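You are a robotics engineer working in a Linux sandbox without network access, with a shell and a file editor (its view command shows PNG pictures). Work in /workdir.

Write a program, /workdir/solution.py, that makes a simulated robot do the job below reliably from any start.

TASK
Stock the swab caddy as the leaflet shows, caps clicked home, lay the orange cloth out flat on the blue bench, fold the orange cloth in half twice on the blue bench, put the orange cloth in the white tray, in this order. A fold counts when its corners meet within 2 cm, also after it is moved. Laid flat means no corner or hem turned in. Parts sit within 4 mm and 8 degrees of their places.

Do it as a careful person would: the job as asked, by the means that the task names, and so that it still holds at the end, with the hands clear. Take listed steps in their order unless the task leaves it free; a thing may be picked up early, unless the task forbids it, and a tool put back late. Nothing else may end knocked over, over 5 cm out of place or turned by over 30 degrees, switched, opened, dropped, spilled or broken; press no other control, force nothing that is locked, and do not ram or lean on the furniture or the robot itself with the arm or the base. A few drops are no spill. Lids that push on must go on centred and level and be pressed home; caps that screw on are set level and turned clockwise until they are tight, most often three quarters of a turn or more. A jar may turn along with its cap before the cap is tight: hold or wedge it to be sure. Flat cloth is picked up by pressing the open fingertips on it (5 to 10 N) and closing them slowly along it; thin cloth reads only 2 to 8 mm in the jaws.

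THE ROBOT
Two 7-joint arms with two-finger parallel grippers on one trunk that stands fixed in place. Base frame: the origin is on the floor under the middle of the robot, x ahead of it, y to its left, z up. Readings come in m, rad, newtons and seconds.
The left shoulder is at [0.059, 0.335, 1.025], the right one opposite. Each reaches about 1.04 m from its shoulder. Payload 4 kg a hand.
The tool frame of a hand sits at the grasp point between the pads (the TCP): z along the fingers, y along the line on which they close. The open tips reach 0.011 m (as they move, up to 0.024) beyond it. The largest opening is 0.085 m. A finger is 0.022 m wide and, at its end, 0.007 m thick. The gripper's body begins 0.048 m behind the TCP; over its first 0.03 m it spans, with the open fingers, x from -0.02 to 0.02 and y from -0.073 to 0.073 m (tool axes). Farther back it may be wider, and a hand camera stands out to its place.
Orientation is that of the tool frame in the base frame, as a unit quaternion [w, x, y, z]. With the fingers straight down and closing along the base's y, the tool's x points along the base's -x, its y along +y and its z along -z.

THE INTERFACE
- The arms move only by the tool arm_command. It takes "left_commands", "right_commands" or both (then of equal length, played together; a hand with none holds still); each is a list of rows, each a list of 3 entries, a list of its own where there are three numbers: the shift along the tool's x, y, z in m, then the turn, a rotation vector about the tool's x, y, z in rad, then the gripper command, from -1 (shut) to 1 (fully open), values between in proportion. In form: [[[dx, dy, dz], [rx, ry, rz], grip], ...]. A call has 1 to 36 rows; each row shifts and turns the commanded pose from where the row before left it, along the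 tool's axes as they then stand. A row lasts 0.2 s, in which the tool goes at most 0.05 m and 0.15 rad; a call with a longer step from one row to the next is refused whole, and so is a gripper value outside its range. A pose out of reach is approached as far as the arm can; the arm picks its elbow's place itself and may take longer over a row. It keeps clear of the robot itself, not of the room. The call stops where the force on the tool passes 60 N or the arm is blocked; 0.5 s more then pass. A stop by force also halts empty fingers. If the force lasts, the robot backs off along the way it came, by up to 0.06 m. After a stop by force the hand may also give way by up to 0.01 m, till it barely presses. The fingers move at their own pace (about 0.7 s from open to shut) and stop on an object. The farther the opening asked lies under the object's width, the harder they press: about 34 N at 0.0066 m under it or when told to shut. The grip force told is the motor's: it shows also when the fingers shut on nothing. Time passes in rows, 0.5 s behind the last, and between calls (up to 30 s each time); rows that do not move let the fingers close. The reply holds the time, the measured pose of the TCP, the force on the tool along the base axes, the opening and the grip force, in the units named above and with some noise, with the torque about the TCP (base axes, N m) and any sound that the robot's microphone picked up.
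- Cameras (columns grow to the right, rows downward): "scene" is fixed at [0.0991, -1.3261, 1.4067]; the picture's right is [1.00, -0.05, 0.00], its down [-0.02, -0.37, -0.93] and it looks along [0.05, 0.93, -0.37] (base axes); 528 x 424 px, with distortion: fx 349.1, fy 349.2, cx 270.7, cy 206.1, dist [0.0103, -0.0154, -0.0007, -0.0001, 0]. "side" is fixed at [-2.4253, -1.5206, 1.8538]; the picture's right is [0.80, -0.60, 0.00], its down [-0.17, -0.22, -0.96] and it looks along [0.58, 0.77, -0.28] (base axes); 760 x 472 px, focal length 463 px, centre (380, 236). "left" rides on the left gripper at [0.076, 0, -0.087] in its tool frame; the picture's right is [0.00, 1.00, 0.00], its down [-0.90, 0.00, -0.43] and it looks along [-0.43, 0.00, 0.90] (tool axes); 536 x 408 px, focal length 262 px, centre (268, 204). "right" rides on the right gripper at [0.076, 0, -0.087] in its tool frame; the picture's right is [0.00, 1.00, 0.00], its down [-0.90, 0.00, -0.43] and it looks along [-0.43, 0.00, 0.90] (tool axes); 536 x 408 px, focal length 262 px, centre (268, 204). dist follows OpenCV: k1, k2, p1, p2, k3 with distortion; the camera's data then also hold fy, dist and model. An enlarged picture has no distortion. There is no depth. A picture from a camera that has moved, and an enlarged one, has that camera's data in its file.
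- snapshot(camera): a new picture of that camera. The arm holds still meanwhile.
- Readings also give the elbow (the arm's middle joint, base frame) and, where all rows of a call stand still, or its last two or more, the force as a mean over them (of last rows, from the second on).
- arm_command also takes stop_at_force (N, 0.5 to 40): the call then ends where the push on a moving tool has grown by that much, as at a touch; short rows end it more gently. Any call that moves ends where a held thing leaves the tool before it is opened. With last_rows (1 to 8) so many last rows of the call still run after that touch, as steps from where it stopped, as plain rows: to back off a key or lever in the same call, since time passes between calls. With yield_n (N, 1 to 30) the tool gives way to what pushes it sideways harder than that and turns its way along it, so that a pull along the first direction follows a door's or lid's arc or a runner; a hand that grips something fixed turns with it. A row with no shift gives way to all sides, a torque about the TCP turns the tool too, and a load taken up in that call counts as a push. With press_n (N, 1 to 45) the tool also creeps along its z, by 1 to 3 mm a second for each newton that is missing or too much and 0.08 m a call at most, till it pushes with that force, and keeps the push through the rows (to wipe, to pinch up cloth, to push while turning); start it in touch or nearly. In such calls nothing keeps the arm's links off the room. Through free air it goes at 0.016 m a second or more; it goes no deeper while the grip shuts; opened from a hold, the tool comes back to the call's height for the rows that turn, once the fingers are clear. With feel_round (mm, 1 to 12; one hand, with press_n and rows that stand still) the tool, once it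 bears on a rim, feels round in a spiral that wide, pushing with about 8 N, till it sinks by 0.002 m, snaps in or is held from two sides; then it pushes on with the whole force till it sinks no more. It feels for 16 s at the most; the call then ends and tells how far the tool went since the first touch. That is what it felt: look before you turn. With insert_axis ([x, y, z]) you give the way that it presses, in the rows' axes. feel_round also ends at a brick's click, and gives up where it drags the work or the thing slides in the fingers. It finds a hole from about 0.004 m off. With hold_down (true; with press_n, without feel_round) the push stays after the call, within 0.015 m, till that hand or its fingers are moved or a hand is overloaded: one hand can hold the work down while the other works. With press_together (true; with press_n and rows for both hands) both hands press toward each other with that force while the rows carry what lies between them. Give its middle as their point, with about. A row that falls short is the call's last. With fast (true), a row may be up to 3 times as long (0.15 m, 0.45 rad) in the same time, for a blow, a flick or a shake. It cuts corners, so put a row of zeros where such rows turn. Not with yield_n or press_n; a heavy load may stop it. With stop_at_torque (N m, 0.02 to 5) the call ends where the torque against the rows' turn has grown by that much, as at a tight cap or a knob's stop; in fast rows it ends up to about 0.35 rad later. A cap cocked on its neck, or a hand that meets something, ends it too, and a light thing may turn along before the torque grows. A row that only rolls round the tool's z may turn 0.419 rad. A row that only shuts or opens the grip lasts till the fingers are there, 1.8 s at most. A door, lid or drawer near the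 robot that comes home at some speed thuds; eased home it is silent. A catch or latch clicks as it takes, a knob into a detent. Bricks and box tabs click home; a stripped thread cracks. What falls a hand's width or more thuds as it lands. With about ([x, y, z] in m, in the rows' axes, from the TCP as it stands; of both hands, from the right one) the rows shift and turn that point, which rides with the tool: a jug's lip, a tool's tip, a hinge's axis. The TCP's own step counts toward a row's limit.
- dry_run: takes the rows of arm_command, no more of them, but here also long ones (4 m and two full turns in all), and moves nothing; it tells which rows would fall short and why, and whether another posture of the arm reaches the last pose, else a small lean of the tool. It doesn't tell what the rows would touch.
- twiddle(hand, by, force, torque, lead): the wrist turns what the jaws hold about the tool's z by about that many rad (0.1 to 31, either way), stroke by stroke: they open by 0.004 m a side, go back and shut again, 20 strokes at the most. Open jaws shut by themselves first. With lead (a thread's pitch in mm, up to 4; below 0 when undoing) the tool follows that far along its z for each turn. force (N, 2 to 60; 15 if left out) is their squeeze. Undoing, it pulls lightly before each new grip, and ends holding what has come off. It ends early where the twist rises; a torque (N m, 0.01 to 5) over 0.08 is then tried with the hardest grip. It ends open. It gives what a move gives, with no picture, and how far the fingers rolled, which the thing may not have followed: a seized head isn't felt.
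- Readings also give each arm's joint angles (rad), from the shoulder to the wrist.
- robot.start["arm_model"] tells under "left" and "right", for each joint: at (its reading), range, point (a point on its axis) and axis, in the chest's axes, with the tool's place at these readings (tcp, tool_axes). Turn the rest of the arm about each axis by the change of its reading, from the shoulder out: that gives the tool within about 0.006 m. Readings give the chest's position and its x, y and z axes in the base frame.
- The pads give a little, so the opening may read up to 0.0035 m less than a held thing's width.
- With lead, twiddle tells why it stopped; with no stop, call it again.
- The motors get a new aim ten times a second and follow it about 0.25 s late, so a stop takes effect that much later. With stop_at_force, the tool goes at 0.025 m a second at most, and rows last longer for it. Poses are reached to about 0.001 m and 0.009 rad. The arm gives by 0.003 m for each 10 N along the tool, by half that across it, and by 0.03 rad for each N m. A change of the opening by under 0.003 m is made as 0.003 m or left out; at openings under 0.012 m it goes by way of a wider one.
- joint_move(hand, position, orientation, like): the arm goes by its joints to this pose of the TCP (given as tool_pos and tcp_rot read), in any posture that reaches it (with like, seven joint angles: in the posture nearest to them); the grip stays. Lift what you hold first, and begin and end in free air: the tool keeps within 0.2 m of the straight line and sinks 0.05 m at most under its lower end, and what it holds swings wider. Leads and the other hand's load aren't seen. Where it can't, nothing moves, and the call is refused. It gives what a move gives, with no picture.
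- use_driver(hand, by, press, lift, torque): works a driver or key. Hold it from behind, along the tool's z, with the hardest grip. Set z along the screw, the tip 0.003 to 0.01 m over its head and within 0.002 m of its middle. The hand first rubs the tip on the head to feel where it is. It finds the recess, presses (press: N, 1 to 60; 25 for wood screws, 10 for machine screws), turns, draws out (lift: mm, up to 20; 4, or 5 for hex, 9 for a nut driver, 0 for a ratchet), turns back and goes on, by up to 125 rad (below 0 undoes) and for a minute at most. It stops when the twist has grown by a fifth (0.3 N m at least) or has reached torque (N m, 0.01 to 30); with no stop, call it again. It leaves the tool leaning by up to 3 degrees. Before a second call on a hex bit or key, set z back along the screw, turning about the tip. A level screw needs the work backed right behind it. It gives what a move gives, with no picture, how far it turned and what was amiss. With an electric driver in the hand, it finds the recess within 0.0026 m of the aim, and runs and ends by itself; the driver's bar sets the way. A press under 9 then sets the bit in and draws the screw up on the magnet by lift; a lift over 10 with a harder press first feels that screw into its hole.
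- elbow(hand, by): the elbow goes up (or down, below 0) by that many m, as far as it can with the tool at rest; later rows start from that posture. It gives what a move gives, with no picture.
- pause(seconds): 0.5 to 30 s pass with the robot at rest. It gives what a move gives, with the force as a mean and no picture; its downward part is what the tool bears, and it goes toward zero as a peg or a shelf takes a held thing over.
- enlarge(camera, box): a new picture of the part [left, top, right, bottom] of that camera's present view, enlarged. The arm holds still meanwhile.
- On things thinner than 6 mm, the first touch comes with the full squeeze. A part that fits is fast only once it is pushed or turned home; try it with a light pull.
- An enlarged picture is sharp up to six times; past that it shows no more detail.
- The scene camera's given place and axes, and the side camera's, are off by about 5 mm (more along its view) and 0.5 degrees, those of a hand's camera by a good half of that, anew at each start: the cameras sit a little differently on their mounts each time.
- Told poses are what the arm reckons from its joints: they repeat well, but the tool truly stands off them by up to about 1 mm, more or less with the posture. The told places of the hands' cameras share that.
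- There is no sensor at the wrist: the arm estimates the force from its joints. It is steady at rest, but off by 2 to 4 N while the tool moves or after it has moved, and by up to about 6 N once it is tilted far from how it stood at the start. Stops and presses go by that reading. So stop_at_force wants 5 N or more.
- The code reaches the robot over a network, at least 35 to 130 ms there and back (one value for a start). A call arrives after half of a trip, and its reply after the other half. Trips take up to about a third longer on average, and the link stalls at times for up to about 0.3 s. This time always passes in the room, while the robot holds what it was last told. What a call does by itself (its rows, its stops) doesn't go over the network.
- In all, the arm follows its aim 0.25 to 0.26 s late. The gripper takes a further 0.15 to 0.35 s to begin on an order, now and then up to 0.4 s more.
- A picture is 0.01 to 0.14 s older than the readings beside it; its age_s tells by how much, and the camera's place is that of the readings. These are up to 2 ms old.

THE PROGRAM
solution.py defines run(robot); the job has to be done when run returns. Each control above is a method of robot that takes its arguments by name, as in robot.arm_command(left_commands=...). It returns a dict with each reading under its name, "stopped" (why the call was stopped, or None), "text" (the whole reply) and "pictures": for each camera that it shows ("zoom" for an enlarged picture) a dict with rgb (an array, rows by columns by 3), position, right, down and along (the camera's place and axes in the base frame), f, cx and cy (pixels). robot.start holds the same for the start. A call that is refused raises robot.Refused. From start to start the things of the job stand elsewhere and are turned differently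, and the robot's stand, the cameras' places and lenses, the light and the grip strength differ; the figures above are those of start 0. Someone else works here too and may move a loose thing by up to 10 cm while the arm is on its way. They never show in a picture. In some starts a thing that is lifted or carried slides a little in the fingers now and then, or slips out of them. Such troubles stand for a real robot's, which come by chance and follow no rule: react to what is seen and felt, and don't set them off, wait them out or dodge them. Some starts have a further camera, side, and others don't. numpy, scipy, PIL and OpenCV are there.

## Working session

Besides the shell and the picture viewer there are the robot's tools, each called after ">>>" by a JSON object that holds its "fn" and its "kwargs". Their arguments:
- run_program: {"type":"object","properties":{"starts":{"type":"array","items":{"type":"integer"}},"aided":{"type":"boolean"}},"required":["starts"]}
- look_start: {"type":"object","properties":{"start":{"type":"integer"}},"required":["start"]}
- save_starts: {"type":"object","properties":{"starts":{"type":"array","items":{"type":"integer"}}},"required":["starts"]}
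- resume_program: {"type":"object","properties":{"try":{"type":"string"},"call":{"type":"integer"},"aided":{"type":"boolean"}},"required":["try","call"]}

Start 0 reads:
time: 0.0
left_tool_pos: [0.5101, 0.1865, 1.0454]
left_tcp_rot: [0.0, 0.0, 1.0, 0.0]
left_force: [0.0, -0.2, -0.1]
left_ft_torque: [0.04, 0.01, 0.02]
left_opening: 0.0852
left_grip_force: 0.1
left_joint angles: [-0.134, 0.496, -0.731, 1.337, 0.326, 1.429, 2.559]
left_elbow: [0.2541, 0.3629, 1.3971]
right_tool_pos: [0.4216, -0.1838, 1.0893]
right_tcp_rot: [0.0, 0.0, 1.0, 0.0]
right_force: [-0.1, 0.0, 0.0]
right_ft_torque: [0.02, 0.0, 0.0]
right_opening: 0.0852
right_grip_force: 0.0
right_joint angles: [-0.356, 0.33, -1.028, 1.487, 0.283, 1.484, 2.47]
right_elbow: [0.18, -0.3841, 1.425]
chest position: [-0.0001, -0.0002, 1.0248]
chest axes: [[1.0, 0.0, 0.0], [0.0, 1.0, 0.0], [0.0, 0.0, 1.0]]
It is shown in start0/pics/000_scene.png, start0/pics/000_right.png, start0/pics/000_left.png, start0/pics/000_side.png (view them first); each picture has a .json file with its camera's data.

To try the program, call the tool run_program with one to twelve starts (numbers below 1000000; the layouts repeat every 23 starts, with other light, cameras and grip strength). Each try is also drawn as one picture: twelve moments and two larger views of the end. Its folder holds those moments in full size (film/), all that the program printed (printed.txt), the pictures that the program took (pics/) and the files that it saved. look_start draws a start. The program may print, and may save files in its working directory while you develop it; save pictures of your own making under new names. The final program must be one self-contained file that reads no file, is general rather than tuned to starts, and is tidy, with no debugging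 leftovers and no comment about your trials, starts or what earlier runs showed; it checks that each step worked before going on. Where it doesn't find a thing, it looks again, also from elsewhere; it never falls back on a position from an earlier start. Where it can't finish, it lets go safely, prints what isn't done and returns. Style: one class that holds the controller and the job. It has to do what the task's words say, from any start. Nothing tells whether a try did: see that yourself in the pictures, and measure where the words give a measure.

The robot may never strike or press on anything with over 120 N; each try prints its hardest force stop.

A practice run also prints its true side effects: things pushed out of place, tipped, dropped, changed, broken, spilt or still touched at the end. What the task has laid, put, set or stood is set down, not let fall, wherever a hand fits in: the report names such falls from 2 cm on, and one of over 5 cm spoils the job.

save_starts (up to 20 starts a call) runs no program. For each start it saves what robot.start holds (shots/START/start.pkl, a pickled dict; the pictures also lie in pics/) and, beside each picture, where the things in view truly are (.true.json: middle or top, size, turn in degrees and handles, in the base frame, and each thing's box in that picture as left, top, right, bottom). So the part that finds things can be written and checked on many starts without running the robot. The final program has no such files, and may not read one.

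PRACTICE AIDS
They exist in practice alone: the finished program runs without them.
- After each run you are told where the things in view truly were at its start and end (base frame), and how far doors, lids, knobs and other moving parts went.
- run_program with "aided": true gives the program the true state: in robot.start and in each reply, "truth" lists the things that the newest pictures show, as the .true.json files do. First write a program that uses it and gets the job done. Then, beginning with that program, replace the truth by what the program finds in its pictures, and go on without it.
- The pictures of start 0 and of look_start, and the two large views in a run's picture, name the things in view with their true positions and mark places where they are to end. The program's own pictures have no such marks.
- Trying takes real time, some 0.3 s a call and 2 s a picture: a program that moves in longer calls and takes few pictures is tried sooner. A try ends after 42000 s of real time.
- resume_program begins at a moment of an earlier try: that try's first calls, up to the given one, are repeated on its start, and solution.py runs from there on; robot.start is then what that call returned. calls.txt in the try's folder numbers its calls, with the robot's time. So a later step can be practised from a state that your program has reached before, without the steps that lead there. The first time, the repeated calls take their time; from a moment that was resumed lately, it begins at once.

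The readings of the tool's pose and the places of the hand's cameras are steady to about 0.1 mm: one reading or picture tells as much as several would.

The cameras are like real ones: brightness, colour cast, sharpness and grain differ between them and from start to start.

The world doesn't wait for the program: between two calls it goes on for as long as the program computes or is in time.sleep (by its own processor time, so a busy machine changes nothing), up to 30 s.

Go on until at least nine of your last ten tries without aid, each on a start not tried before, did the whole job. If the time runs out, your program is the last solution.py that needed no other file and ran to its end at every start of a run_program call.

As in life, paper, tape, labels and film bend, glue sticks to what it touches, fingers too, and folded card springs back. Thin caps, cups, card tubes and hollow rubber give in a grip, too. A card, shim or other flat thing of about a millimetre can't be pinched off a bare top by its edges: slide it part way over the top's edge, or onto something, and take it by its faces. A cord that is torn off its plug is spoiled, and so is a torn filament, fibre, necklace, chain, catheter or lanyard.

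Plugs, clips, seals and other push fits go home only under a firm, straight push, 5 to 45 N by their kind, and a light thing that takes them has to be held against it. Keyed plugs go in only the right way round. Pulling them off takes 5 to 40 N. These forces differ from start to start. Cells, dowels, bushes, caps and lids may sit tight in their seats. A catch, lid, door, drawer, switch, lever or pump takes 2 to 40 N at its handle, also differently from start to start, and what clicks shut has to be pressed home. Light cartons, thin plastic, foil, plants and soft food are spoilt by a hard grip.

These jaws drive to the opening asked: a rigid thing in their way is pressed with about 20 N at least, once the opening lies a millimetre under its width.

```bash
cd /workdir; ls -laR . | head -50; cat start0/pics/*.json; nproc; free -g; python3 -c "import cv2, scipy, numpy; print(cv2.__version__, scipy.__version__, numpy.__version__)"; python3 --version
```

```text
.:
total 16
drwxr-xr-x  4 agent agent 4096 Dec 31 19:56 .
drwxr-xr-x 22 root  root  4096 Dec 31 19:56 ..
drwxr-xr-x  2 agent agent 4096 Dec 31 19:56 pics
drwxr-xr-x  3 agent agent 4096 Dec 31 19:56 start0

./pics:
total 8
drwxr-xr-x 2 agent agent 4096 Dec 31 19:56 .
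drwxr-xr-x 4 agent agent 4096 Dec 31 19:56 ..

./start0:
total 12
drwxr-xr-x 3 agent agent 4096 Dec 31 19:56 .
drwxr-xr-x 4 agent agent 4096 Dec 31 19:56 ..
drwxr-xr-x 2 agent agent 4096 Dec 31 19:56 pics

./start0/pics:
total 1596
drwxr-xr-x 2 agent agent   4096 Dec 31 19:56 .
drwxr-xr-x 3 agent agent   4096 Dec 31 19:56 ..
-rw-r--r-- 1 agent agent    194 Jan  1  1970 000_left.json
-rw-r--r-- 1 agent agent 288142 Jan  1  1970 000_left.png
-rw-r--r-- 1 agent agent    195 Jan  1  1970 000_right.json
-rw-r--r-- 1 agent agent 350618 Jan  1  1970 000_right.png
-rw-r--r-- 1 agent agent    279 Jan  1  1970 000_scene.json
-rw-r--r-- 1 agent agent 383238 Jan  1  1970 000_scene.png
-rw-r--r-- 1 agent agent    199 Jan  1  1970 000_side.json
-rw-r--r-- 1 agent agent 577539 Jan  1  1970 000_side.png
{"position": [0.4341, 0.1868, 1.133], "right": [0.0001, 1.0, 0.0002], "down": [0.9027, -0.0002, 0.4304], "along": [0.4304, 0.0001, -0.9027], "f": 262.1, "cx": 268.0, "cy": 204.0, "age_s": 0.022}{"position": [0.3453, -0.1843, 1.1756], "right": [0.0013, 1.0, 0.0004], "down": [0.9024, -0.0014, 0.431], "along": [0.431, -0.0002, -0.9024], "f": 262.1, "cx": 268.0, "cy": 204.0, "age_s": 0.047}{"position": [0.0991, -1.3261, 1.4067], "right": [0.9985, -0.0548, 0.0], "down": [-0.0203, -0.3697, -0.9289], "along": [0.0509, 0.9275, -0.3703], "f": 349.1, "cx": 270.7, "cy": 206.1, "fy": 349.2, "dist": [0.0103, -0.0154, -0.0007, -0.0001, 0], "model": "radial", "age_s": 0.042}{"position": [-2.4253, -1.5206, 1.8538], "right": [0.7999, -0.6001, 0.0], "down": [-0.1684, -0.2245, -0.9598], "along": [0.576, 0.7678, -0.2806], "f": 463.1, "cx": 380.0, "cy": 236.0, "age_s": 0.039}2
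               total        used        free      shared  buff/cache   available
Mem:               3           0           3           0           0           3
Swap:              0           0           0
4.12.0 1.16.1 2.3.5
Python 3.13.15
```

View /workdir/start0/pics/000_scene.png

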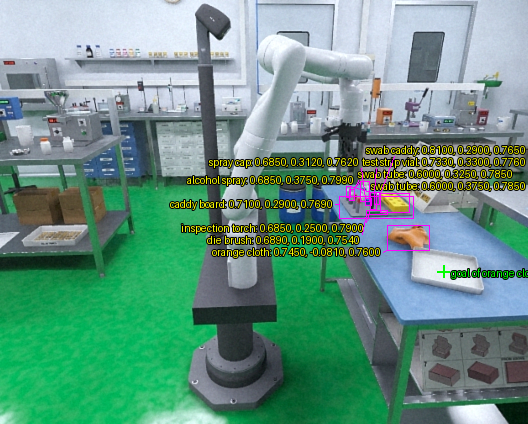

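View /workdir/start0/pics/000_right.png

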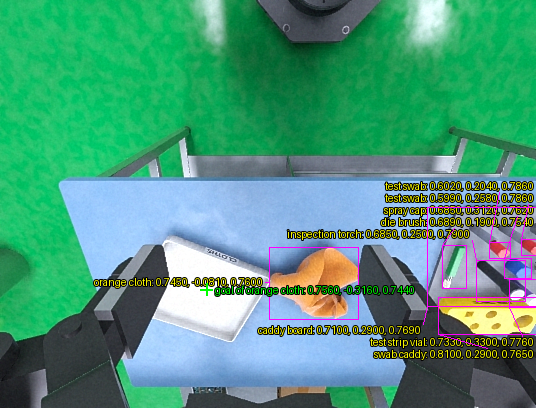

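View /workdir/start0/pics/000_left.png

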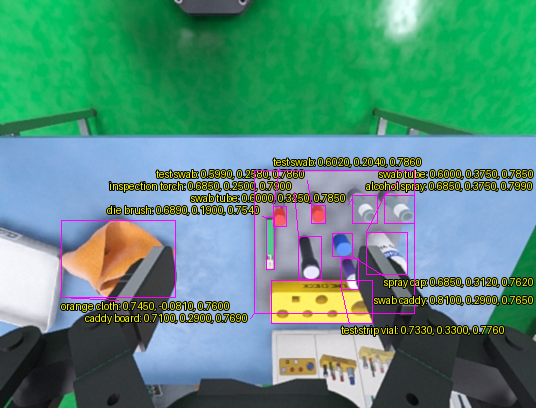

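View /workdir/start0/pics/000_side.png

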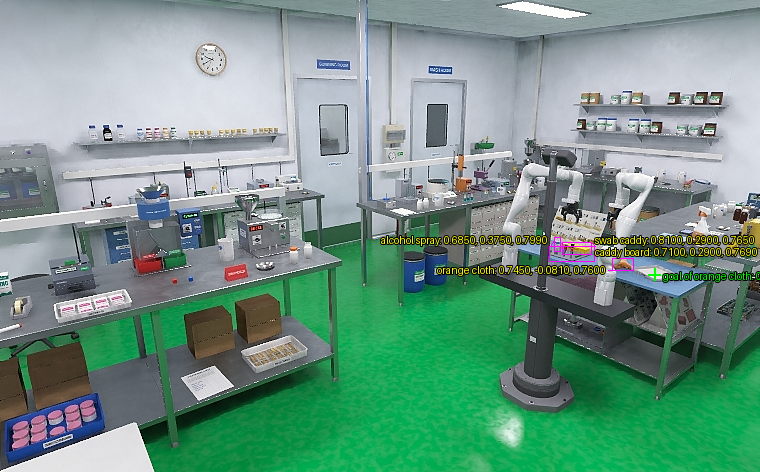

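>>> {"fn": "save_starts", "kwargs": {"starts": [0,1,2,3,4,5,6,7,8,9,10,11,12,13,14,15,16,17,18,19]}}

```text
shots/0: start.pkl, pics/000_scene.true.json, pics/000_right.true.json, pics/000_left.true.json, pics/000_side.true.json
shots/1: start.pkl, pics/000_scene.true.json, pics/000_right.true.json, pics/000_left.true.json, pics/000_side.true.json
shots/2: start.pkl, pics/000_scene.true.json, pics/000_right.true.json, pics/000_left.true.json, pics/000_side.true.json
shots/3: start.pkl, pics/000_scene.true.json, pics/000_right.true.json, pics/000_left.true.json, pics/000_side.true.json
shots/4: start.pkl, pics/000_scene.true.json, pics/000_right.true.json, pics/000_left.true.json, pics/000_side.true.json
shots/5: start.pkl, pics/000_scene.true.json, pics/000_right.true.json, pics/000_left.true.json, pics/000_side.true.json
shots/6: start.pkl, pics/000_scene.true.json, pics/000_right.true.json, pics/000_left.true.json, pics/000_side.true.json
shots/7: start.pkl, pics/000_scene.true.json, pics/000_right.true.json, pics/000_left.true.json, pics/000_side.true.json
shots/8: start.pkl, pics/000_scene.true.json, pics/000_right.true.json, pics/000_left.true.json, pics/000_side.true.json
shots/9: start.pkl, pics/000_scene.true.json, pics/000_right.true.json, pics/000_left.true.json, pics/000_side.true.json
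shots/10: start.pkl, pics/000_scene.true.json, pics/000_right.true.json, pics/000_left.true.json, pics/000_side.true.json
shots/11: start.pkl, pics/000_scene.true.json, pics/000_right.true.json, pics/000_left.true.json, pics/000_side.true.json
shots/12: start.pkl, pics/000_scene.true.json, pics/000_right.true.json, pics/000_left.true.json, pics/000_side.true.json
shots/13: start.pkl, pics/000_scene.true.json, pics/000_right.true.json, pics/000_left.true.json, pics/000_side.true.json
shots/14: start.pkl, pics/000_scene.true.json, pics/000_right.true.json, pics/000_left.true.json, pics/000_side.true.json
shots/15: start.pkl, pics/000_scene.true.json, pics/000_right.true.json, pics/000_left.true.json, pics/000_side.true.json
shots/16: start.pkl, pics/000_scene.true.json, pics/000_right.true.json, pics/000_left.true.json, pics/000_side.true.json
shots/17: start.pkl, pics/000_scene.true.json, pics/000_right.true.json, pics/000_left.true.json, pics/000_side.true.json
shots/18: start.pkl, pics/000_scene.true.json, pics/000_right.true.json, pics/000_left.true.json, pics/000_side.true.json
shots/19: start.pkl, pics/000_scene.true.json, pics/000_right.true.json, pics/000_left.true.json, pics/000_side.true.json
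```

>>> {"fn": "save_starts", "kwargs": {"starts": [20,21,22]}}

```text
shots/20: start.pkl, pics/000_scene.true.json, pics/000_right.true.json, pics/000_left.true.json, pics/000_side.true.json
shots/21: start.pkl, pics/000_scene.true.json, pics/000_right.true.json, pics/000_left.true.json, pics/000_side.true.json
shots/22: start.pkl, pics/000_scene.true.json, pics/000_right.true.json, pics/000_left.true.json, pics/000_side.true.json
```

```bash
cd /workdir; ls shots/0 shots/0/pics; cat shots/0/pics/000_left.true.json; echo; cat shots/0/pics/000_scene.true.json; echo; python3 -c "
import pickle
d=pickle.load(open('shots/0/start.pkl','rb'))
for k,v in d.items():
    if k=='pictures':
        for c,p in v.items(): print(c,{a:(b.shape if hasattr(b,'shape') and b.ndim>1 else b) for a,b in p.items()})
    else: print(k,v)
"; pip list 2>/dev/null; which gcc g++ cc
```

```text
shots/0:
pics
start.pkl

shots/0/pics:
000_left.json
000_left.png
000_left.true.json
000_right.json
000_right.png
000_right.true.json
000_scene.json
000_scene.png
000_scene.true.json
000_side.json
000_side.png
000_side.true.json
{"time_s": 0.0, "things": [{"name": "alcohol spray", "centre": [0.685, 0.375, 0.799], "size": [0.036, 0.036, 0.102], "yaw": -90.0, "tilt": 0, "foot_top_z": [0.748, 0.85], "box": [366, 232, 407, 274]}, {"name": "swab tube", "centre": [0.6, 0.375, 0.785], "size": [0.017, 0.017, 0.075], "yaw": -90.0, "tilt": 0, "foot_top_z": [0.748, 0.823], "box": [384, 195, 414, 223]}, {"name": "swab tube", "centre": [0.6, 0.325, 0.785], "size": [0.017, 0.017, 0.075], "yaw": -90.0, "tilt": 0, "foot_top_z": [0.748, 0.823], "box": [352, 195, 377, 223]}, {"name": "inspection torch", "centre": [0.685, 0.25, 0.79], "size": [0.027, 0.027, 0.085], "yaw": -90.0, "tilt": 0, "foot_top_z": [0.748, 0.833],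 "box": [298, 236, 321, 279]}, {"name": "die brush", "centre": [0.689, 0.19, 0.754], "size": [0.013, 0.013, 0.101], "yaw": -90.0, "tilt": 90, "foot_top_z": [0.748, 0.761], "box": [266, 217, 274, 269]}, {"name": "test strip vial", "centre": [0.733, 0.33, 0.776], "size": [0.023, 0.023, 0.056], "yaw": -90.0, "tilt": 0, "foot_top_z": [0.748, 0.804], "box": [341, 258, 358, 289]}, {"name": "spray cap", "centre": [0.685, 0.312, 0.762], "size": [0.027, 0.027, 0.029], "yaw": -90.0, "tilt": 0, "foot_top_z": [0.748, 0.777], "box": [332, 233, 352, 256]}, {"name": "test swab", "centre": [0.599, 0.258, 0.786], "size": [0.018, 0.018, 0.076], "yaw": -90.0, "tilt": 4, "foot_top_z": [0.747, 0.825], "box": [311, 205, 325, 223]}, {"name": "test swab", "centre": [0.602, 0.204, 0.786], "size": [0.018, 0.018, 0.076], "yaw": -90.0, "tilt": 4, "foot_top_z": [0.747, 0.825], "box": [273, 206, 286, 226]}, {"name": "orange cloth", "centre": [0.745, -0.081, 0.76], "corners": [[0.742, -0.177, 0.753], [0.823, -0.037, 0.741], [0.709, 0.019, 0.741], [0.644, -0.072, 0.761]], "top_z": 0.799, "own_corners": [[0.823, -0.037, 0.741], [0.801, -0.12, 0.741], [0.777, -0.109, 0.786], [0.709, 0.019, 0.741]], "lies_open": 0.24, "box": [61, 220, 175, 297]}, {"name": "blue bench", "top": [0.81, 0.05, 0.74], "size": [1.18, 0.58], "yaw": -90.0}, {"name": "white tray", "top": [0.756, -0.316, 0.744], "size": [0.206, 0.196], "yaw": -116.0}, {"name": "caddy board", "centre": [0.71, 0.29, 0.769], "size": [0.25, 0.3, 0.058], "yaw": -90.0, "tilt": 0, "foot_top_z": [0.74, 0.798], "box": [254, 170, 414, 313]}, {"name": "swab caddy", "centre": [0.81, 0.29, 0.765], "size": [0.196, 0.076, 0.034], "yaw": -90.0, "tilt": 0, "foot_top_z": [0.748, 0.782], "box": [271, 280, 372, 323]}]}
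{"time_s": 0.0, "things": [{"name": "alcohol spray", "centre": [0.685, 0.375, 0.799], "size": [0.036, 0.036, 0.102], "yaw": -90.0, "tilt": 0, "foot_top_z": [0.748, 0.85], "box": [360, 181, 369, 201]}, {"name": "swab tube", "centre": [0.6, 0.375, 0.785], "size": [0.017, 0.017, 0.075], "yaw": -90.0, "tilt": 0, "foot_top_z": [0.748, 0.823], "box": [346, 186, 350, 197]}, {"name": "swab tube", "centre": [0.6, 0.325, 0.785], "size": [0.017, 0.017, 0.075], "yaw": -90.0, "tilt": 0, "foot_top_z": [0.748, 0.823], "box": [349, 189, 354, 200]}, {"name": "inspection torch", "centre": [0.685, 0.25, 0.79], "size": [0.027, 0.027, 0.085], "yaw": -90.0, "tilt": 0, "foot_top_z": [0.748, 0.833], "box": [370, 192, 376, 209]}, {"name": "die brush", "centre": [0.689, 0.19, 0.754], "size": [0.013, 0.013, 0.101], "yaw": -90.0, "tilt": 90, "foot_top_z": [0.748, 0.761], "box": [366, 210, 387, 214]}, {"name": "test strip vial", "centre": [0.733, 0.33, 0.776], "size": [0.023, 0.023, 0.056], "yaw": -90.0, "tilt": 0, "foot_top_z": [0.748, 0.804], "box": [374, 192, 379, 204]}, {"name": "spray cap", "centre": [0.685, 0.312, 0.762], "size": [0.027, 0.027, 0.029], "yaw": -90.0, "tilt": 0, "foot_top_z": [0.748, 0.777], "box": [365, 198, 371, 205]}, {"name": "test swab", "centre": [0.599, 0.258, 0.786], "size": [0.018, 0.018, 0.076], "yaw": -90.0, "tilt": 4, "foot_top_z": [0.747, 0.825]}, {"name": "test swab", "centre": [0.602, 0.204, 0.786], "size": [0.018, 0.018, 0.076], "yaw": -90.0, "tilt": 4, "foot_top_z": [0.747, 0.825]}, {"name": "orange cloth", "centre": [0.745, -0.081, 0.76], "corners": [[0.742, -0.177, 0.753], [0.823, -0.037, 0.741], [0.709, 0.019, 0.741], [0.644, -0.072, 0.761]], "top_z": 0.799, "own_corners": [[0.823, -0.037, 0.741], [0.801, -0.12, 0.741], [0.777, -0.109, 0.786], [0.709, 0.019,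 0.741]], "lies_open": 0.24, "box": [387, 225, 429, 250]}, {"name": "blue bench", "top": [0.81, 0.05, 0.74], "size": [1.18, 0.58], "yaw": -90.0}, {"name": "white tray", "top": [0.756, -0.316, 0.744], "size": [0.206, 0.196], "yaw": -116.0}, {"name": "caddy board", "centre": [0.71, 0.29, 0.769], "size": [0.25, 0.3, 0.058], "yaw": -90.0, "tilt": 0, "foot_top_z": [0.74, 0.798], "box": [339, 196, 413, 218]}, {"name": "swab caddy", "centre": [0.81, 0.29, 0.765], "size": [0.196, 0.076, 0.034], "yaw": -90.0, "tilt": 0, "foot_top_z": [0.748, 0.782], "box": [380, 193, 409, 212]}]}
stopped None
text time: 0.0
left_tool_pos: [0.5101, 0.1865, 1.0454]
left_tcp_rot: [0.0, 0.0, 1.0, 0.0]
left_force: [0.0, -0.2, -0.1]
left_ft_torque: [0.04, 0.01, 0.02]
left_opening: 0.0852
left_grip_force: 0.1
left_joint angles: [-0.134, 0.496, -0.731, 1.337, 0.326, 1.429, 2.559]
left_elbow: [0.2541, 0.3629, 1.3971]
right_tool_pos: [0.4216, -0.1838, 1.0893]
right_tcp_rot: [0.0, 0.0, 1.0, 0.0]
right_force: [-0.1, 0.0, 0.0]
right_ft_torque: [0.02, 0.0, 0.0]
right_opening: 0.0852
right_grip_force: 0.0
right_joint angles: [-0.356, 0.33, -1.028, 1.487, 0.283, 1.484, 2.47]
right_elbow: [0.18, -0.3841, 1.425]
chest position: [-0.0001, -0.0002, 1.0248]
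chest axes: [[1.0, 0.0, 0.0], [0.0, 1.0, 0.0], [0.0, 0.0, 1.0]]
time 0.0
left_tool_pos [0.5101, 0.1865, 1.0454]
left_tcp_rot [0.0, 0.0, 1.0, 0.0]
left_force [0.0, -0.2, -0.1]
left_ft_torque [0.04, 0.01, 0.02]
left_opening 0.0852
left_grip_force 0.1
left_joint angles [-0.134, 0.496, -0.731, 1.337, 0.326, 1.429, 2.559]
left_elbow [0.2541, 0.3629, 1.3971]
right_tool_pos [0.4216, -0.1838, 1.0893]
right_tcp_rot [0.0, 0.0, 1.0, 0.0]
right_force [-0.1, 0.0, 0.0]
right_ft_torque [0.02, 0.0, 0.0]
right_opening 0.0852
right_grip_force 0.0
right_joint angles [-0.356, 0.33, -1.028, 1.487, 0.283, 1.484, 2.47]
right_elbow [0.18, -0.3841, 1.425]
chest position [-0.0001, -0.0002, 1.0248]
chest axes [[1.0, 0.0, 0.0], [0.0, 1.0, 0.0], [0.0, 0.0, 1.0]]
scene {'position': array([ 0.0991, -1.3261,  1.4067]), 'right': array([ 0.9985, -0.0548,  0.    ]), 'down': array([-0.0203, -0.3697, -0.9289]), 'along': array([ 0.0509,  0.9275, -0.3703]), 'f': 349.1, 'cx': 270.7, 'cy': 206.1, 'fy': 349.2, 'dist': array([ 0.0103, -0.0154, -0.0007, -0.0001,  0.    ]), 'model': 'radial', 'age_s': 0.042, 'rgb': (424, 528, 3)}
right {'position': array([ 0.3453, -0.1843,  1.1756]), 'right': array([1.3e-03, 1.0e+00, 4.0e-04]), 'down': array([ 0.9024, -0.0014,  0.431 ]), 'along': array([ 4.310e-01, -2.000e-04, -9.024e-01]), 'f': 262.1, 'cx': 268.0, 'cy': 204.0, 'age_s': 0.047, 'rgb': (408, 536, 3)}
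left {'position': array([0.4341, 0.1868, 1.133 ]), 'right': array([1.e-04, 1.e+00, 2.e-04]), 'down': array([ 9.027e-01, -2.000e-04,  4.304e-01]), 'along': array([ 4.304e-01,  1.000e-04, -9.027e-01]), 'f': 262.1, 'cx': 268.0, 'cy': 204.0, 'age_s': 0.022, 'rgb': (408, 536, 3)}
side {'position': array([-2.4253, -1.5206,  1.8538]), 'right': array([ 0.7999, -0.6001,  0.    ]), 'down': array([-0.1684, -0.2245, -0.9598]), 'along': array([ 0.576 ,  0.7678, -0.2806]), 'f': 463.1, 'cx': 380.0, 'cy': 236.0, 'age_s': 0.039, 'rgb': (472, 760, 3)}
arm_model {'left': {'at': [-0.13422, 0.4955, -0.73199, 1.3371, 0.32673, 1.4303, 2.55918], 'range': [[-3.05433, 3.05433], [-2.19911, 2.19911], [-3.05433, 3.05433], [0.03491, 2.53073], [-3.05433, 3.05433], [-2.04204, 2.04204], [-3.05433, 3.05433]], 'point': [[0.06, 0.33, -0.1284], [0.0593, 0.3353, 0.0], [0.1576, 0.355, 0.1851], [0.2536, 0.3632, 0.3722], [0.4229, 0.2445, 0.345], [0.5104, 0.1867, 0.3301], [0.5103, 0.1866, 0.1626]], 'axis': [[0.0, 0.0, -1.0], [-0.1338, 0.991, 0.0], [0.4712, 0.0636, 0.8797], [0.4831, 0.8159, -0.3178], [0.827, -0.5444, -0.1404], [0.5498, 0.8353, 0.0], [-0.0002, 0.0001, -1.0]], 'slides': [False, False, False, False, False, False, False], 'tcp': [0.5102, 0.1866, 0.0206], 'tool_axes': [[-1.0, -0.0004, 0.0002], [-0.0004, 1.0, 0.0001], [-0.0002, 0.0001, -1.0]]}, 'right': {'at': [-0.35675, 0.33004, -1.02713, 1.48615, 0.28222, 1.48301, 2.46999], 'range': [[-3.05433, 3.05433], [-2.19911, 2.19911], [-3.05433, 3.05433], [0.03491, 2.53073], [-3.05433, 3.05433], [-2.04204, 2.04204], [-3.05433, 3.05433]], 'point': [[0.06, -0.33, -0.1284], [0.0581, -0.335, 0.0], [0.1198, -0.3648, 0.199], [0.18, -0.3837, 0.3998], [0.3389, -0.2498, 0.3834], [0.4215, -0.184, 0.3742], [0.4215, -0.1838, 0.2068]], 'axis': [[0.0, 0.0, 1.0], [0.3492, 0.9371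, 0.0], [-0.3037, 0.1132, -0.946], [-0.5781, 0.7674, 0.2774], [-0.7803, -0.6193, 0.0871], [-0.6216, 0.7833, -0.0001], [-0.0005, -0.0003, 1.0]], 'slides': [False, False, False, False, False, False, False], 'tcp': [0.4215, -0.1838, 0.0647], 'tool_axes': [[-1.0, 0.0008, -0.0005], [0.0008, 1.0, 0.0003], [0.0005, 0.0003, -1.0]]}}which: no gcc in (/usr/local/sbin:/usr/local/bin:/usr/sbin:/usr/bin:/sbin:/bin)
which: no g++ in (/usr/local/sbin:/usr/local/bin:/usr/sbin:/usr/bin:/sbin:/bin)
which: no cc in (/usr/local/sbin:/usr/local/bin:/usr/sbin:/usr/bin:/sbin:/bin)
```

```bash
cd /workdir; mkdir -p v; cat > summ.py <<'E'
import json,glob,pickle
for s in range(23):
    T={}
    for c in ['left','right','scene','side']:
        try: t=json.load(open(f'shots/{s}/pics/000_{c}.true.json'))['things']
        except: continue
        if len(t)>len(T): T=t
    d=pickle.load(open(f'shots/{s}/start.pkl','rb'))
    print('==',s,list(d['pictures']),d['left_tool_pos'],d['right_tool_pos'],d['chest position'])
    for t in T:
        if t['name']=='orange cloth': print('   ',t['name'],t['centre'],t['own_corners'],t['lies_open'],t['top_z'])
        else: print('   ',t['name'],t.get('centre',t.get('top')),t['size'],t['yaw'],t.get('tilt'))
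E
python3 summ.py | head -150
python3 -c "
from PIL import Image
for c in ['left','right']:
  for k in range(2):
    im=Image.new('RGB',(536*3,408*4))
    for i in range(12):
        s=k*12+i
        if s>22: break
        im.paste(Image.open(f'shots/{s}/pics/000_{c}.png'),((i%3)*536,(i//3)*408))
    im.save(f'v/m_{c}{k}.png')
"
```

```text
== 0 ['scene', 'right', 'left', 'side'] [0.5101, 0.1865, 1.0454] [0.4216, -0.1838, 1.0893] [-0.0001, -0.0002, 1.0248]
    alcohol spray [0.685, 0.375, 0.799] [0.036, 0.036, 0.102] -90.0 0
    swab tube [0.6, 0.375, 0.785] [0.017, 0.017, 0.075] -90.0 0
    swab tube [0.6, 0.325, 0.785] [0.017, 0.017, 0.075] -90.0 0
    inspection torch [0.685, 0.25, 0.79] [0.027, 0.027, 0.085] -90.0 0
    die brush [0.689, 0.19, 0.754] [0.013, 0.013, 0.101] -90.0 90
    test strip vial [0.733, 0.33, 0.776] [0.023, 0.023, 0.056] -90.0 0
    spray cap [0.685, 0.312, 0.762] [0.027, 0.027, 0.029] -90.0 0
    test swab [0.599, 0.258, 0.786] [0.018, 0.018, 0.076] -90.0 4
    test swab [0.602, 0.204, 0.786] [0.018, 0.018, 0.076] -90.0 4
    orange cloth [0.745, -0.081, 0.76] [[0.823, -0.037, 0.741], [0.801, -0.12, 0.741], [0.777, -0.109, 0.786], [0.709, 0.019, 0.741]] 0.24 0.799
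    blue bench [0.81, 0.05, 0.74] [1.18, 0.58] -90.0 None
    white tray [0.756, -0.316, 0.744] [0.206, 0.196] -116.0 None
    caddy board [0.71, 0.29, 0.769] [0.25, 0.3, 0.058] -90.0 0
    swab caddy [0.81, 0.29, 0.765] [0.196, 0.076, 0.034] -90.0 0
== 1 ['scene', 'right', 'left', 'side'] [0.5081, 0.192, 1.0263] [0.4986, -0.2157, 1.0568] [-0.0001, -0.0, 1.0248]
    alcohol spray [0.685, 0.375, 0.799] [0.036, 0.036, 0.102] -90.0 0
    swab tube [0.6, 0.375, 0.785] [0.017, 0.017, 0.075] -90.0 0
    swab tube [0.6, 0.325, 0.785] [0.017, 0.017, 0.075] -90.0 0
    inspection torch [0.685, 0.25, 0.79] [0.027, 0.027, 0.085] -90.0 0
    die brush [0.689, 0.19, 0.754] [0.013, 0.013, 0.101] -90.0 90
    test strip vial [0.733, 0.33, 0.776] [0.023, 0.023, 0.056] -90.0 0
    spray cap [0.685, 0.312, 0.762] [0.027, 0.027, 0.029] -90.0 0
    test swab [0.6, 0.257, 0.786] [0.018, 0.018, 0.076] -90.0 4
    test swab [0.603, 0.204, 0.786] [0.018, 0.018, 0.076] -90.0 4
    orange cloth [0.745, -0.082, 0.76] [[0.823, -0.037, 0.741], [0.801, -0.12, 0.741], [0.777, -0.111, 0.785], [0.708, 0.019, 0.741]] 0.24 0.798
    blue bench [0.81, 0.05, 0.74] [1.18, 0.58] -90.0 None
    white tray [0.743, -0.4, 0.744] [0.206, 0.196] -65.0 None
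    caddy board [0.71, 0.29, 0.769] [0.25, 0.3, 0.058] -90.0 0
    swab caddy [0.81, 0.29, 0.765] [0.196, 0.076, 0.034] -90.0 0
    cloth tray [0.743, -0.4, 0.752] [0.22, 0.21, 0.025] -65.0 0
== 2 ['scene', 'right', 'left', 'side'] [0.4884, 0.2381, 1.0351] [0.4951, -0.2249, 1.0229] [0.0002, 0.0, 1.0248]
    alcohol spray [0.685, 0.375, 0.799] [0.036, 0.036, 0.102] -90.0 0
    swab tube [0.6, 0.375, 0.785] [0.017, 0.017, 0.075] -90.0 0
    swab tube [0.6, 0.325, 0.785] [0.017, 0.017, 0.075] -90.0 0
    inspection torch [0.685, 0.25, 0.79] [0.027, 0.027, 0.085] -90.0 0
    die brush [0.689, 0.19, 0.754] [0.013, 0.013, 0.101] -90.0 90
    test strip vial [0.733, 0.33, 0.776] [0.023, 0.023, 0.056] -90.0 0
    spray cap [0.685, 0.312, 0.762] [0.027, 0.027, 0.029] -90.0 0
    test swab [0.6, 0.257, 0.786] [0.018, 0.018, 0.076] -90.0 4
    test swab [0.603, 0.204, 0.786] [0.018, 0.018, 0.076] -90.0 4
    orange cloth [0.745, -0.082, 0.76] [[0.823, -0.037, 0.741], [0.801, -0.12, 0.741], [0.777, -0.111, 0.785], [0.708, 0.019, 0.741]] 0.24 0.798
    blue bench [0.81, 0.05, 0.74] [1.18, 0.58] -90.0 None
    white tray [0.707, -0.367, 0.744] [0.206, 0.196] -63.0 None
    caddy board [0.71, 0.29, 0.769] [0.25, 0.3, 0.058] -90.0 0
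    cloth tray [0.707, -0.367, 0.752] [0.22, 0.21, 0.025] -63.0 0
    swab caddy [0.81, 0.29, 0.765] [0.196, 0.076, 0.034] -90.0 0
== 3 ['scene', 'right', 'left', 'side'] [0.3061, 0.5735, 1.1005] [0.499, -0.215, 1.0318] [-0.0001, 0.0, 1.0247]
    alcohol spray [0.685, 0.375, 0.799] [0.036, 0.036, 0.102] -90.0 0
    inspection torch [0.685, 0.25, 0.79] [0.027, 0.027, 0.085] -90.0 0
    die brush [0.689, 0.19, 0.754] [0.013, 0.013, 0.101] -90.0 90
    test strip vial [0.733, 0.33, 0.776] [0.023, 0.023, 0.056] -90.0 0
    test swab [0.6, 0.257, 0.786] [0.018, 0.018, 0.076] -90.0 4
    test swab [0.603, 0.204, 0.786] [0.018, 0.018, 0.076] -90.0 4
    orange cloth [0.745, -0.082, 0.76] [[0.823, -0.037, 0.741], [0.801, -0.12, 0.741], [0.777, -0.111, 0.785], [0.708, 0.019, 0.741]] 0.24 0.798
    blue bench [0.81, 0.05, 0.74] [1.18, 0.58] -90.0 None
    white tray [0.7, -0.371, 0.744] [0.206, 0.196] -95.0 None
    cloth tray [0.7, -0.371, 0.752] [0.22, 0.21, 0.025] -95.0 0
== 4 ['scene', 'right', 'left', 'side'] [0.5261, 0.2808, 1.0385] [0.4893, -0.2364, 1.042] [-0.0001, -0.0, 1.0248]
    alcohol spray [0.685, 0.375, 0.799] [0.036, 0.036, 0.102] -90.0 0
    swab tube [0.6, 0.375, 0.785] [0.017, 0.017, 0.075] -90.0 0
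    swab tube [0.6, 0.325, 0.785] [0.017, 0.017, 0.075] -90.0 0
    inspection torch [0.685, 0.25, 0.79] [0.027, 0.027, 0.085] -90.0 0
    die brush [0.689, 0.19, 0.754] [0.013, 0.013, 0.101] -90.0 90
    test strip vial [0.733, 0.33, 0.776] [0.023, 0.023, 0.056] -90.0 0
    spray cap [0.685, 0.312, 0.762] [0.027, 0.027, 0.029] -90.0 0
    test swab [0.6, 0.257, 0.786] [0.018, 0.018, 0.076] -90.0 4
    test swab [0.603, 0.204, 0.786] [0.018, 0.018, 0.076] -90.0 4
    orange cloth [0.745, -0.082, 0.76] [[0.823, -0.037, 0.741], [0.801, -0.12, 0.741], [0.777, -0.111, 0.785], [0.708, 0.019, 0.741]] 0.24 0.798
    blue bench [0.81, 0.05, 0.74] [1.18, 0.58] -90.0 None
    white tray [0.777, -0.335, 0.744] [0.206, 0.196] -87.0 None
    caddy board [0.71, 0.29, 0.769] [0.25, 0.3, 0.058] -90.0 0
    swab caddy [0.81, 0.29, 0.765] [0.196, 0.076, 0.034] -90.0 0
    cloth tray [0.777, -0.335, 0.752] [0.22, 0.21, 0.025] -87.0 0
== 5 ['scene', 'right', 'left', 'side'] [0.4816, 0.2514, 1.0156] [0.5088, -0.1908, 1.0381] [-0.0, 0.0001, 1.0247]
    alcohol spray [0.685, 0.375, 0.799] [0.036, 0.036, 0.102] -90.0 0
    swab tube [0.6, 0.375, 0.785] [0.017, 0.017, 0.075] -90.0 0
    swab tube [0.6, 0.325, 0.785] [0.017, 0.017, 0.075] -90.0 0
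    inspection torch [0.685, 0.25, 0.79] [0.027, 0.027, 0.085] -90.0 0
    die brush [0.689, 0.19, 0.754] [0.013, 0.013, 0.101] -90.0 90
    test strip vial [0.733, 0.33, 0.776] [0.023, 0.023, 0.056] -90.0 0
    spray cap [0.685, 0.312, 0.762] [0.027, 0.027, 0.029] -90.0 0
    test swab [0.6, 0.257, 0.786] [0.018, 0.018, 0.076] -90.0 4
    test swab [0.603, 0.204, 0.786] [0.018, 0.018, 0.076] -90.0 4
    orange cloth [0.745, -0.082, 0.76] [[0.823, -0.037, 0.741], [0.801, -0.12, 0.741], [0.777, -0.111, 0.785], [0.708, 0.019, 0.741]] 0.24 0.798
    blue bench [0.81, 0.05, 0.74] [1.18, 0.58] -90.0 None
    white tray [0.718, -0.308, 0.744] [0.206, 0.196] -70.0 None
    caddy board [0.71, 0.29, 0.769] [0.25, 0.3, 0.058] -90.0 0
    cloth tray [0.718, -0.308, 0.752] [0.22, 0.21, 0.025] -70.0 0
    swab caddy [0.81, 0.29, 0.765] [0.196, 0.076, 0.034] -90.0 0
== 6 ['scene', 'right', 'left', 'side'] [0.4861, 0.243, 1.0594] [0.4345, -0.1501, 1.0552] [-0.0002, -0.0, 1.0248]
    alcohol spray [0.685, 0.375, 0.799] [0.036, 0.036, 0.102] -90.0 0
    swab tube [0.6, 0.375, 0.785] [0.017, 0.017, 0.075] -90.0 0
    swab tube [0.6, 0.325, 0.785] [0.017, 0.017, 0.075] -90.0 0
    inspection torch [0.685, 0.25, 0.79] [0.027, 0.027, 0.085] -90.0 0
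    die brush [0.689, 0.19, 0.754] [0.013, 0.013, 0.101] -90.0 90
    test strip vial [0.733, 0.33, 0.776] [0.023, 0.023, 0.056] -90.0 0
    spray cap [0.685, 0.312, 0.762] [0.027, 0.027, 0.029] -90.0 0
    test swab [0.6, 0.257, 0.786] [0.018, 0.018, 0.076] -90.0 4
    test swab [0.603, 0.204, 0.786] [0.018, 0.018, 0.076] -90.0 4
    orange cloth [0.745, -0.082, 0.76] [[0.823, -0.037, 0.741], [0.801, -0.12, 0.741], [0.777, -0.111, 0.785], [0.708, 0.019, 0.741]] 0.24 0.798
    blue bench [0.81, 0.05, 0.74] [1.18, 0.58] -90.0 None
    white tray [0.724, -0.369, 0.744] [0.206, 0.196] -74.0 None
    caddy board [0.71, 0.29, 0.769] [0.25, 0.3, 0.058] -90.0 0
    swab caddy [0.81, 0.29, 0.765] [0.196, 0.076, 0.034] -90.0 0
== 7 ['scene', 'right', 'left', 'side'] [0.3941, 0.6636, 1.0091] [0.5035, -0.2037, 1.0389] [0.0002, 0.0, 1.0248]
    alcohol spray [0.685, 0.375, 0.799] [0.036, 0.036, 0.102] -90.0 0
    swab tube [0.6, 0.375, 0.785] [0.017, 0.017, 0.075] -90.0 0
    swab tube [0.6, 0.325, 0.785] [0.017, 0.017, 0.075] -90.0 0
    inspection torch [0.685, 0.25, 0.79] [0.027, 0.027, 0.085] -90.0 0
    die brush [0.689, 0.19, 0.754] [0.013, 0.013, 0.101] -90.0 90
    test strip vial [0.733, 0.33, 0.776] [0.023, 0.023, 0.056] -90.0 0
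    spray cap [0.685, 0.312, 0.762] [0.027, 0.027, 0.029] -90.0 0
    orange cloth [0.744, -0.082, 0.761] [[0.823, -0.037, 0.741], [0.801, -0.122, 0.741], [0.766, -0.117, 0.79], [0.71, 0.017, 0.744]] 0.22 0.806
    blue bench [0.81, 0.05, 0.74] [1.18, 0.58] -90.0 None
    white tray [0.764, -0.3, 0.744] [0.206, 0.196] -129.0 None
    cloth tray [0.764, -0.3, 0.752] [0.22, 0.21, 0.025] -129.0 0
== 8 ['scene', 'right', 'left', 'side'] [0.3974, 0.6621, 1.0046] [0.4277, -0.1688, 1.1019] [-0.0001, -0.0001, 1.0248]
    alcohol spray [0.685, 0.375, 0.799] [0.036, 0.036, 0.102] -90.0 0
    swab tube [0.6, 0.375, 0.785] [0.017, 0.017, 0.075] -90.0 0
    swab tube [0.6, 0.325, 0.785] [0.017, 0.017, 0.075] -90.0 0
    inspection torch [0.685, 0.25, 0.79] [0.027, 0.027, 0.085] -90.0 0
    die brush [0.689, 0.19, 0.754] [0.013, 0.013, 0.101] -90.0 90
    test strip vial [0.733, 0.33, 0.776] [0.023, 0.023, 0.056] -90.0 0
    spray cap [0.685, 0.312, 0.762] [0.027, 0.027, 0.029] -90.0 0
    test swab [0.599, 0.258, 0.786] [0.018, 0.018, 0.076] -90.0 4
    test swab [0.602, 0.204, 0.786] [0.018, 0.018, 0.076] -90.0 4
    orange cloth [0.745, -0.081, 0.76] [[0.823, -0.037, 0.741], [0.801, -0.12, 0.741], [0.777, -0.111, 0.785], [0.708, 0.019, 0.741]] 0.24 0.798
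    blue bench [0.81, 0.05, 0.74] [1.18, 0.58] -90.0 None
    white tray [0.74, -0.351, 0.744] [0.206, 0.196] -75.0 None
== 9 ['scene', 'right', 'left', 'side'] [0.4955, 0.2249, 1.0406] [0.4908, -0.2336, 1.0464] [0.0001, -0.0001, 1.0248]
    alcohol spray [0.685, 0.375, 0.799] [0.036, 0.036, 0.102] -90.0 0
    swab tube [0.6, 0.375, 0.785] [0.017, 0.017, 0.075] -90.0 0
    swab tube [0.6, 0.325, 0.785] [0.017, 0.017, 0.075] -90.0 0
    inspection torch [0.685, 0.25, 0.79] [0.027, 0.027, 0.085] -90.0 0
    die brush [0.689, 0.19, 0.754] [0.013, 0.013, 0.101] -90.0 90
    test strip vial [0.733, 0.33, 0.776] [0.023, 0.023, 0.056] -90.0 0
    spray cap [0.685, 0.312, 0.762] [0.027, 0.027, 0.029] -90.0 0
    test swab [0.6, 0.257, 0.786] [0.018, 0.018, 0.076] -90.0 4
    test swab [0.603, 0.204, 0.786] [0.018, 0.018, 0.076] -90.0 4
    orange cloth [0.745, -0.082, 0.76] [[0.823, -0.037, 0.741], [0.801, -0.12, 0.741], [0.777, -0.111, 0.785], [0.708, 0.019, 0.741]] 0.24 0.798
    blue bench [0.81, 0.05, 0.74] [1.18, 0.58] -90.0 None
    white tray [0.728, -0.435, 0.744] [0.206, 0.196] -91.0 None
    caddy board [0.71, 0.29, 0.769] [0.25, 0.3, 0.058] -90.0 0
    swab caddy [0.81, 0.29, 0.765] [0.196, 0.076, 0.034] -90.0 0
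    cloth tray [0.728, -0.435, 0.752] [0.22, 0.21, 0.025] -91.0 0
== 10 ['scene', 'right', 'left', 'side'] [0.5017, 0.2082, 1.026] [0.4361, -0.1441, 1.0892] [0.0, 0.0, 1.0249]
    alcohol spray [0.685, 0.375, 0.799] [0.036, 0.036, 0.102] -90.0 0
    swab tube [0.6, 0.375, 0.785] [0.017, 0.017, 0.075] -90.0 0
    swab tube [0.6, 0.325, 0.785] [0.017, 0.017, 0.075] -90.0 0
```

```bash
cd /workdir; python3 summ.py | grep -E "==|cloth \[|white tray|spray \[|bench|torch" | tail -80
```

```text
    orange cloth [0.745, -0.082, 0.76] [[0.823, -0.037, 0.741], [0.801, -0.12, 0.741], [0.777, -0.111, 0.785], [0.708, 0.019, 0.741]] 0.24 0.798
    blue bench [0.81, 0.05, 0.74] [1.18, 0.58] -90.0 None
    white tray [0.728, -0.435, 0.744] [0.206, 0.196] -91.0 None
== 10 ['scene', 'right', 'left', 'side'] [0.5017, 0.2082, 1.026] [0.4361, -0.1441, 1.0892] [0.0, 0.0, 1.0249]
    alcohol spray [0.685, 0.375, 0.799] [0.036, 0.036, 0.102] -90.0 0
    inspection torch [0.685, 0.25, 0.79] [0.027, 0.027, 0.085] -90.0 0
    orange cloth [0.745, -0.082, 0.76] [[0.823, -0.037, 0.741], [0.801, -0.12, 0.741], [0.777, -0.111, 0.785], [0.708, 0.019, 0.741]] 0.24 0.798
    blue bench [0.81, 0.05, 0.74] [1.18, 0.58] -90.0 None
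    white tray [0.675, -0.37, 0.744] [0.206, 0.196] -81.0 None
== 11 ['scene', 'right', 'left', 'side'] [0.3979, 0.6606, 1.0113] [0.4348, -0.1499, 1.0968] [-0.0001, 0.0, 1.0245]
    alcohol spray [0.685, 0.375, 0.799] [0.036, 0.036, 0.102] -90.0 0
    inspection torch [0.685, 0.25, 0.79] [0.027, 0.027, 0.085] -90.0 0
    orange cloth [0.745, -0.082, 0.76] [[0.823, -0.037, 0.741], [0.801, -0.12, 0.741], [0.777, -0.111, 0.785], [0.708, 0.019, 0.741]] 0.24 0.798
    blue bench [0.81, 0.05, 0.74] [1.18, 0.58] -90.0 None
    white tray [0.741, -0.379, 0.744] [0.206, 0.196] -114.0 None
== 12 ['scene', 'right', 'left', 'side'] [0.5142, 0.1761, 1.0363] [0.5181, -0.1644, 1.0109] [-0.0, -0.0, 1.0247]
    alcohol spray [0.685, 0.375, 0.799] [0.036, 0.036, 0.102] -90.0 0
    inspection torch [0.685, 0.25, 0.79] [0.027, 0.027, 0.085] -90.0 0
    orange cloth [0.745, -0.082, 0.76] [[0.823, -0.037, 0.741], [0.801, -0.12, 0.741], [0.777, -0.111, 0.785], [0.708, 0.019, 0.741]] 0.24 0.798
    blue bench [0.81, 0.05, 0.74] [1.18, 0.58] -90.0 None
    white tray [0.697, -0.402, 0.744] [0.206, 0.196] -66.0 None
== 13 ['scene', 'right', 'left', 'side'] [0.5093, 0.1905, 1.0414] [0.4242, -0.1774, 1.0872] [0.0001, 0.0001, 1.0247]
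    alcohol spray [0.685, 0.375, 0.799] [0.036, 0.036, 0.102] -90.0 0
    inspection torch [0.685, 0.25, 0.79] [0.027, 0.027, 0.085] -90.0 0
    orange cloth [0.745, -0.081, 0.76] [[0.823, -0.037, 0.741], [0.801, -0.12, 0.741], [0.777, -0.111, 0.785], [0.708, 0.019, 0.741]] 0.24 0.798
    blue bench [0.81, 0.05, 0.74] [1.18, 0.58] -90.0 None
    white tray [0.665, -0.369, 0.744] [0.206, 0.196] -94.0 None
== 14 ['scene', 'right', 'left', 'side'] [0.307, 0.5763, 1.0956] [0.4311, -0.159, 1.0645] [0.0002, 0.0001, 1.0247]
    alcohol spray [0.685, 0.375, 0.799] [0.036, 0.036, 0.102] -90.0 0
    inspection torch [0.685, 0.25, 0.79] [0.027, 0.027, 0.085] -90.0 0
    orange cloth [0.745, -0.081, 0.76] [[0.823, -0.037, 0.741], [0.801, -0.12, 0.741], [0.777, -0.111, 0.785], [0.708, 0.019, 0.741]] 0.24 0.798
    blue bench [0.81, 0.05, 0.74] [1.18, 0.58] -90.0 None
    white tray [0.718, -0.321, 0.744] [0.206, 0.196] -79.0 None
== 15 ['scene', 'right', 'left', 'side'] [0.3087, 0.574, 1.0751] [0.4944, -0.2261, 1.0462] [0.0, 0.0, 1.0248]
    alcohol spray [0.685, 0.375, 0.799] [0.036, 0.036, 0.102] -90.0 0
    inspection torch [0.685, 0.25, 0.79] [0.027, 0.027, 0.085] -90.0 0
    orange cloth [0.745, -0.082, 0.76] [[0.823, -0.037, 0.741], [0.801, -0.12, 0.741], [0.777, -0.111, 0.785], [0.708, 0.019, 0.741]] 0.24 0.798
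    blue bench [0.81, 0.05, 0.74] [1.18, 0.58] -90.0 None
    white tray [0.76, -0.388, 0.744] [0.206, 0.196] -104.0 None
== 16 ['scene', 'right', 'left', 'side'] [0.4263, 0.171, 1.0967] [0.4306, -0.1607, 1.0721] [-0.0, -0.0001, 1.0248]
    alcohol spray [0.685, 0.375, 0.799] [0.036, 0.036, 0.102] -90.0 0
    inspection torch [0.685, 0.25, 0.79] [0.027, 0.027, 0.085] -90.0 0
    orange cloth [0.745, -0.082, 0.76] [[0.823, -0.037, 0.741], [0.801, -0.12, 0.741], [0.777, -0.111, 0.785], [0.708, 0.019, 0.741]] 0.24 0.798
    blue bench [0.81, 0.05, 0.74] [1.18, 0.58] -90.0 None
    white tray [0.704, -0.366, 0.744] [0.206, 0.196] -114.0 None
== 17 ['scene', 'right', 'left', 'side'] [0.4841, 0.2458, 1.0231] [0.4274, -0.1703, 1.0811] [-0.0, 0.0, 1.0247]
    alcohol spray [0.685, 0.375, 0.799] [0.036, 0.036, 0.102] -90.0 0
    inspection torch [0.685, 0.25, 0.79] [0.027, 0.027, 0.085] -90.0 0
    orange cloth [0.745, -0.081, 0.76] [[0.823, -0.037, 0.741], [0.801, -0.12, 0.741], [0.777, -0.111, 0.785], [0.708, 0.019, 0.741]] 0.24 0.798
    blue bench [0.81, 0.05, 0.74] [1.18, 0.58] -90.0 None
    white tray [0.69, -0.394, 0.744] [0.206, 0.196] -116.0 None
== 18 ['scene', 'right', 'left', 'side'] [0.3978, 0.6614, 1.0033] [0.5035, -0.2052, 1.0534] [-0.0, 0.0, 1.0246]
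    alcohol spray [0.685, 0.375, 0.799] [0.036, 0.036, 0.102] -90.0 0
    inspection torch [0.685, 0.25, 0.79] [0.027, 0.027, 0.085] -90.0 0
    orange cloth [0.745, -0.082, 0.76] [[0.823, -0.037, 0.741], [0.801, -0.12, 0.741], [0.777, -0.111, 0.785], [0.708, 0.019, 0.741]] 0.24 0.798
    blue bench [0.81, 0.05, 0.74] [1.18, 0.58] -90.0 None
    white tray [0.66, -0.36, 0.744] [0.206, 0.196] -107.0 None
== 19 ['scene', 'right', 'left', 'side'] [0.3974, 0.662, 1.0116] [0.4274, -0.1701, 1.1001] [0.0, 0.0002, 1.0248]
    alcohol spray [0.685, 0.375, 0.799] [0.036, 0.036, 0.102] -90.0 0
    inspection torch [0.685, 0.25, 0.79] [0.027, 0.027, 0.085] -90.0 0
    orange cloth [0.745, -0.082, 0.76] [[0.823, -0.037, 0.741], [0.801, -0.12, 0.741], [0.777, -0.111, 0.785], [0.708, 0.019, 0.741]] 0.24 0.798
    blue bench [0.81, 0.05, 0.74] [1.18, 0.58] -90.0 None
    white tray [0.756, -0.354, 0.744] [0.206, 0.196] -109.0 None
== 20 ['scene', 'right', 'left', 'side'] [0.3101, 0.5728, 1.0569] [0.5165, -0.1694, 1.0205] [0.0002, 0.0, 1.0248]
    alcohol spray [0.685, 0.375, 0.799] [0.036, 0.036, 0.102] -90.0 0
    inspection torch [0.685, 0.25, 0.79] [0.027, 0.027, 0.085] -90.0 0
    orange cloth [0.745, -0.082, 0.76] [[0.823, -0.037, 0.741], [0.801, -0.12, 0.741], [0.777, -0.111, 0.785], [0.708, 0.019, 0.741]] 0.24 0.798
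    blue bench [0.81, 0.05, 0.74] [1.18, 0.58] -90.0 None
    white tray [0.687, -0.416, 0.744] [0.206, 0.196] -79.0 None
== 21 ['scene', 'right', 'left', 'side'] [0.4953, 0.2233, 1.0289] [0.4266, -0.1717, 1.0628] [-0.0001, -0.0001, 1.0246]
    alcohol spray [0.685, 0.375, 0.799] [0.036, 0.036, 0.102] -90.0 0
    inspection torch [0.685, 0.25, 0.79] [0.027, 0.027, 0.085] -90.0 0
    orange cloth [0.745, -0.081, 0.76] [[0.823, -0.037, 0.741], [0.801, -0.12, 0.741], [0.777, -0.111, 0.785], [0.708, 0.019, 0.741]] 0.24 0.798
    blue bench [0.81, 0.05, 0.74] [1.18, 0.58] -90.0 None
    white tray [0.689, -0.409, 0.744] [0.206, 0.196] -104.0 None
== 22 ['scene', 'right', 'left', 'side'] [0.3064, 0.5764, 1.0611] [0.5076, -0.1949, 1.0124] [0.0, 0.0002, 1.0249]
    alcohol spray [0.685, 0.375, 0.799] [0.036, 0.036, 0.102] -90.0 0
    inspection torch [0.685, 0.25, 0.79] [0.027, 0.027, 0.085] -90.0 0
    orange cloth [0.745, -0.079, 0.761] [[0.823, -0.037, 0.741], [0.801, -0.12, 0.741], [0.774, -0.11, 0.792], [0.707, 0.02, 0.742]] 0.22 0.801
    white tray [0.714, -0.301, 0.744] [0.206, 0.196] -67.0 None
```

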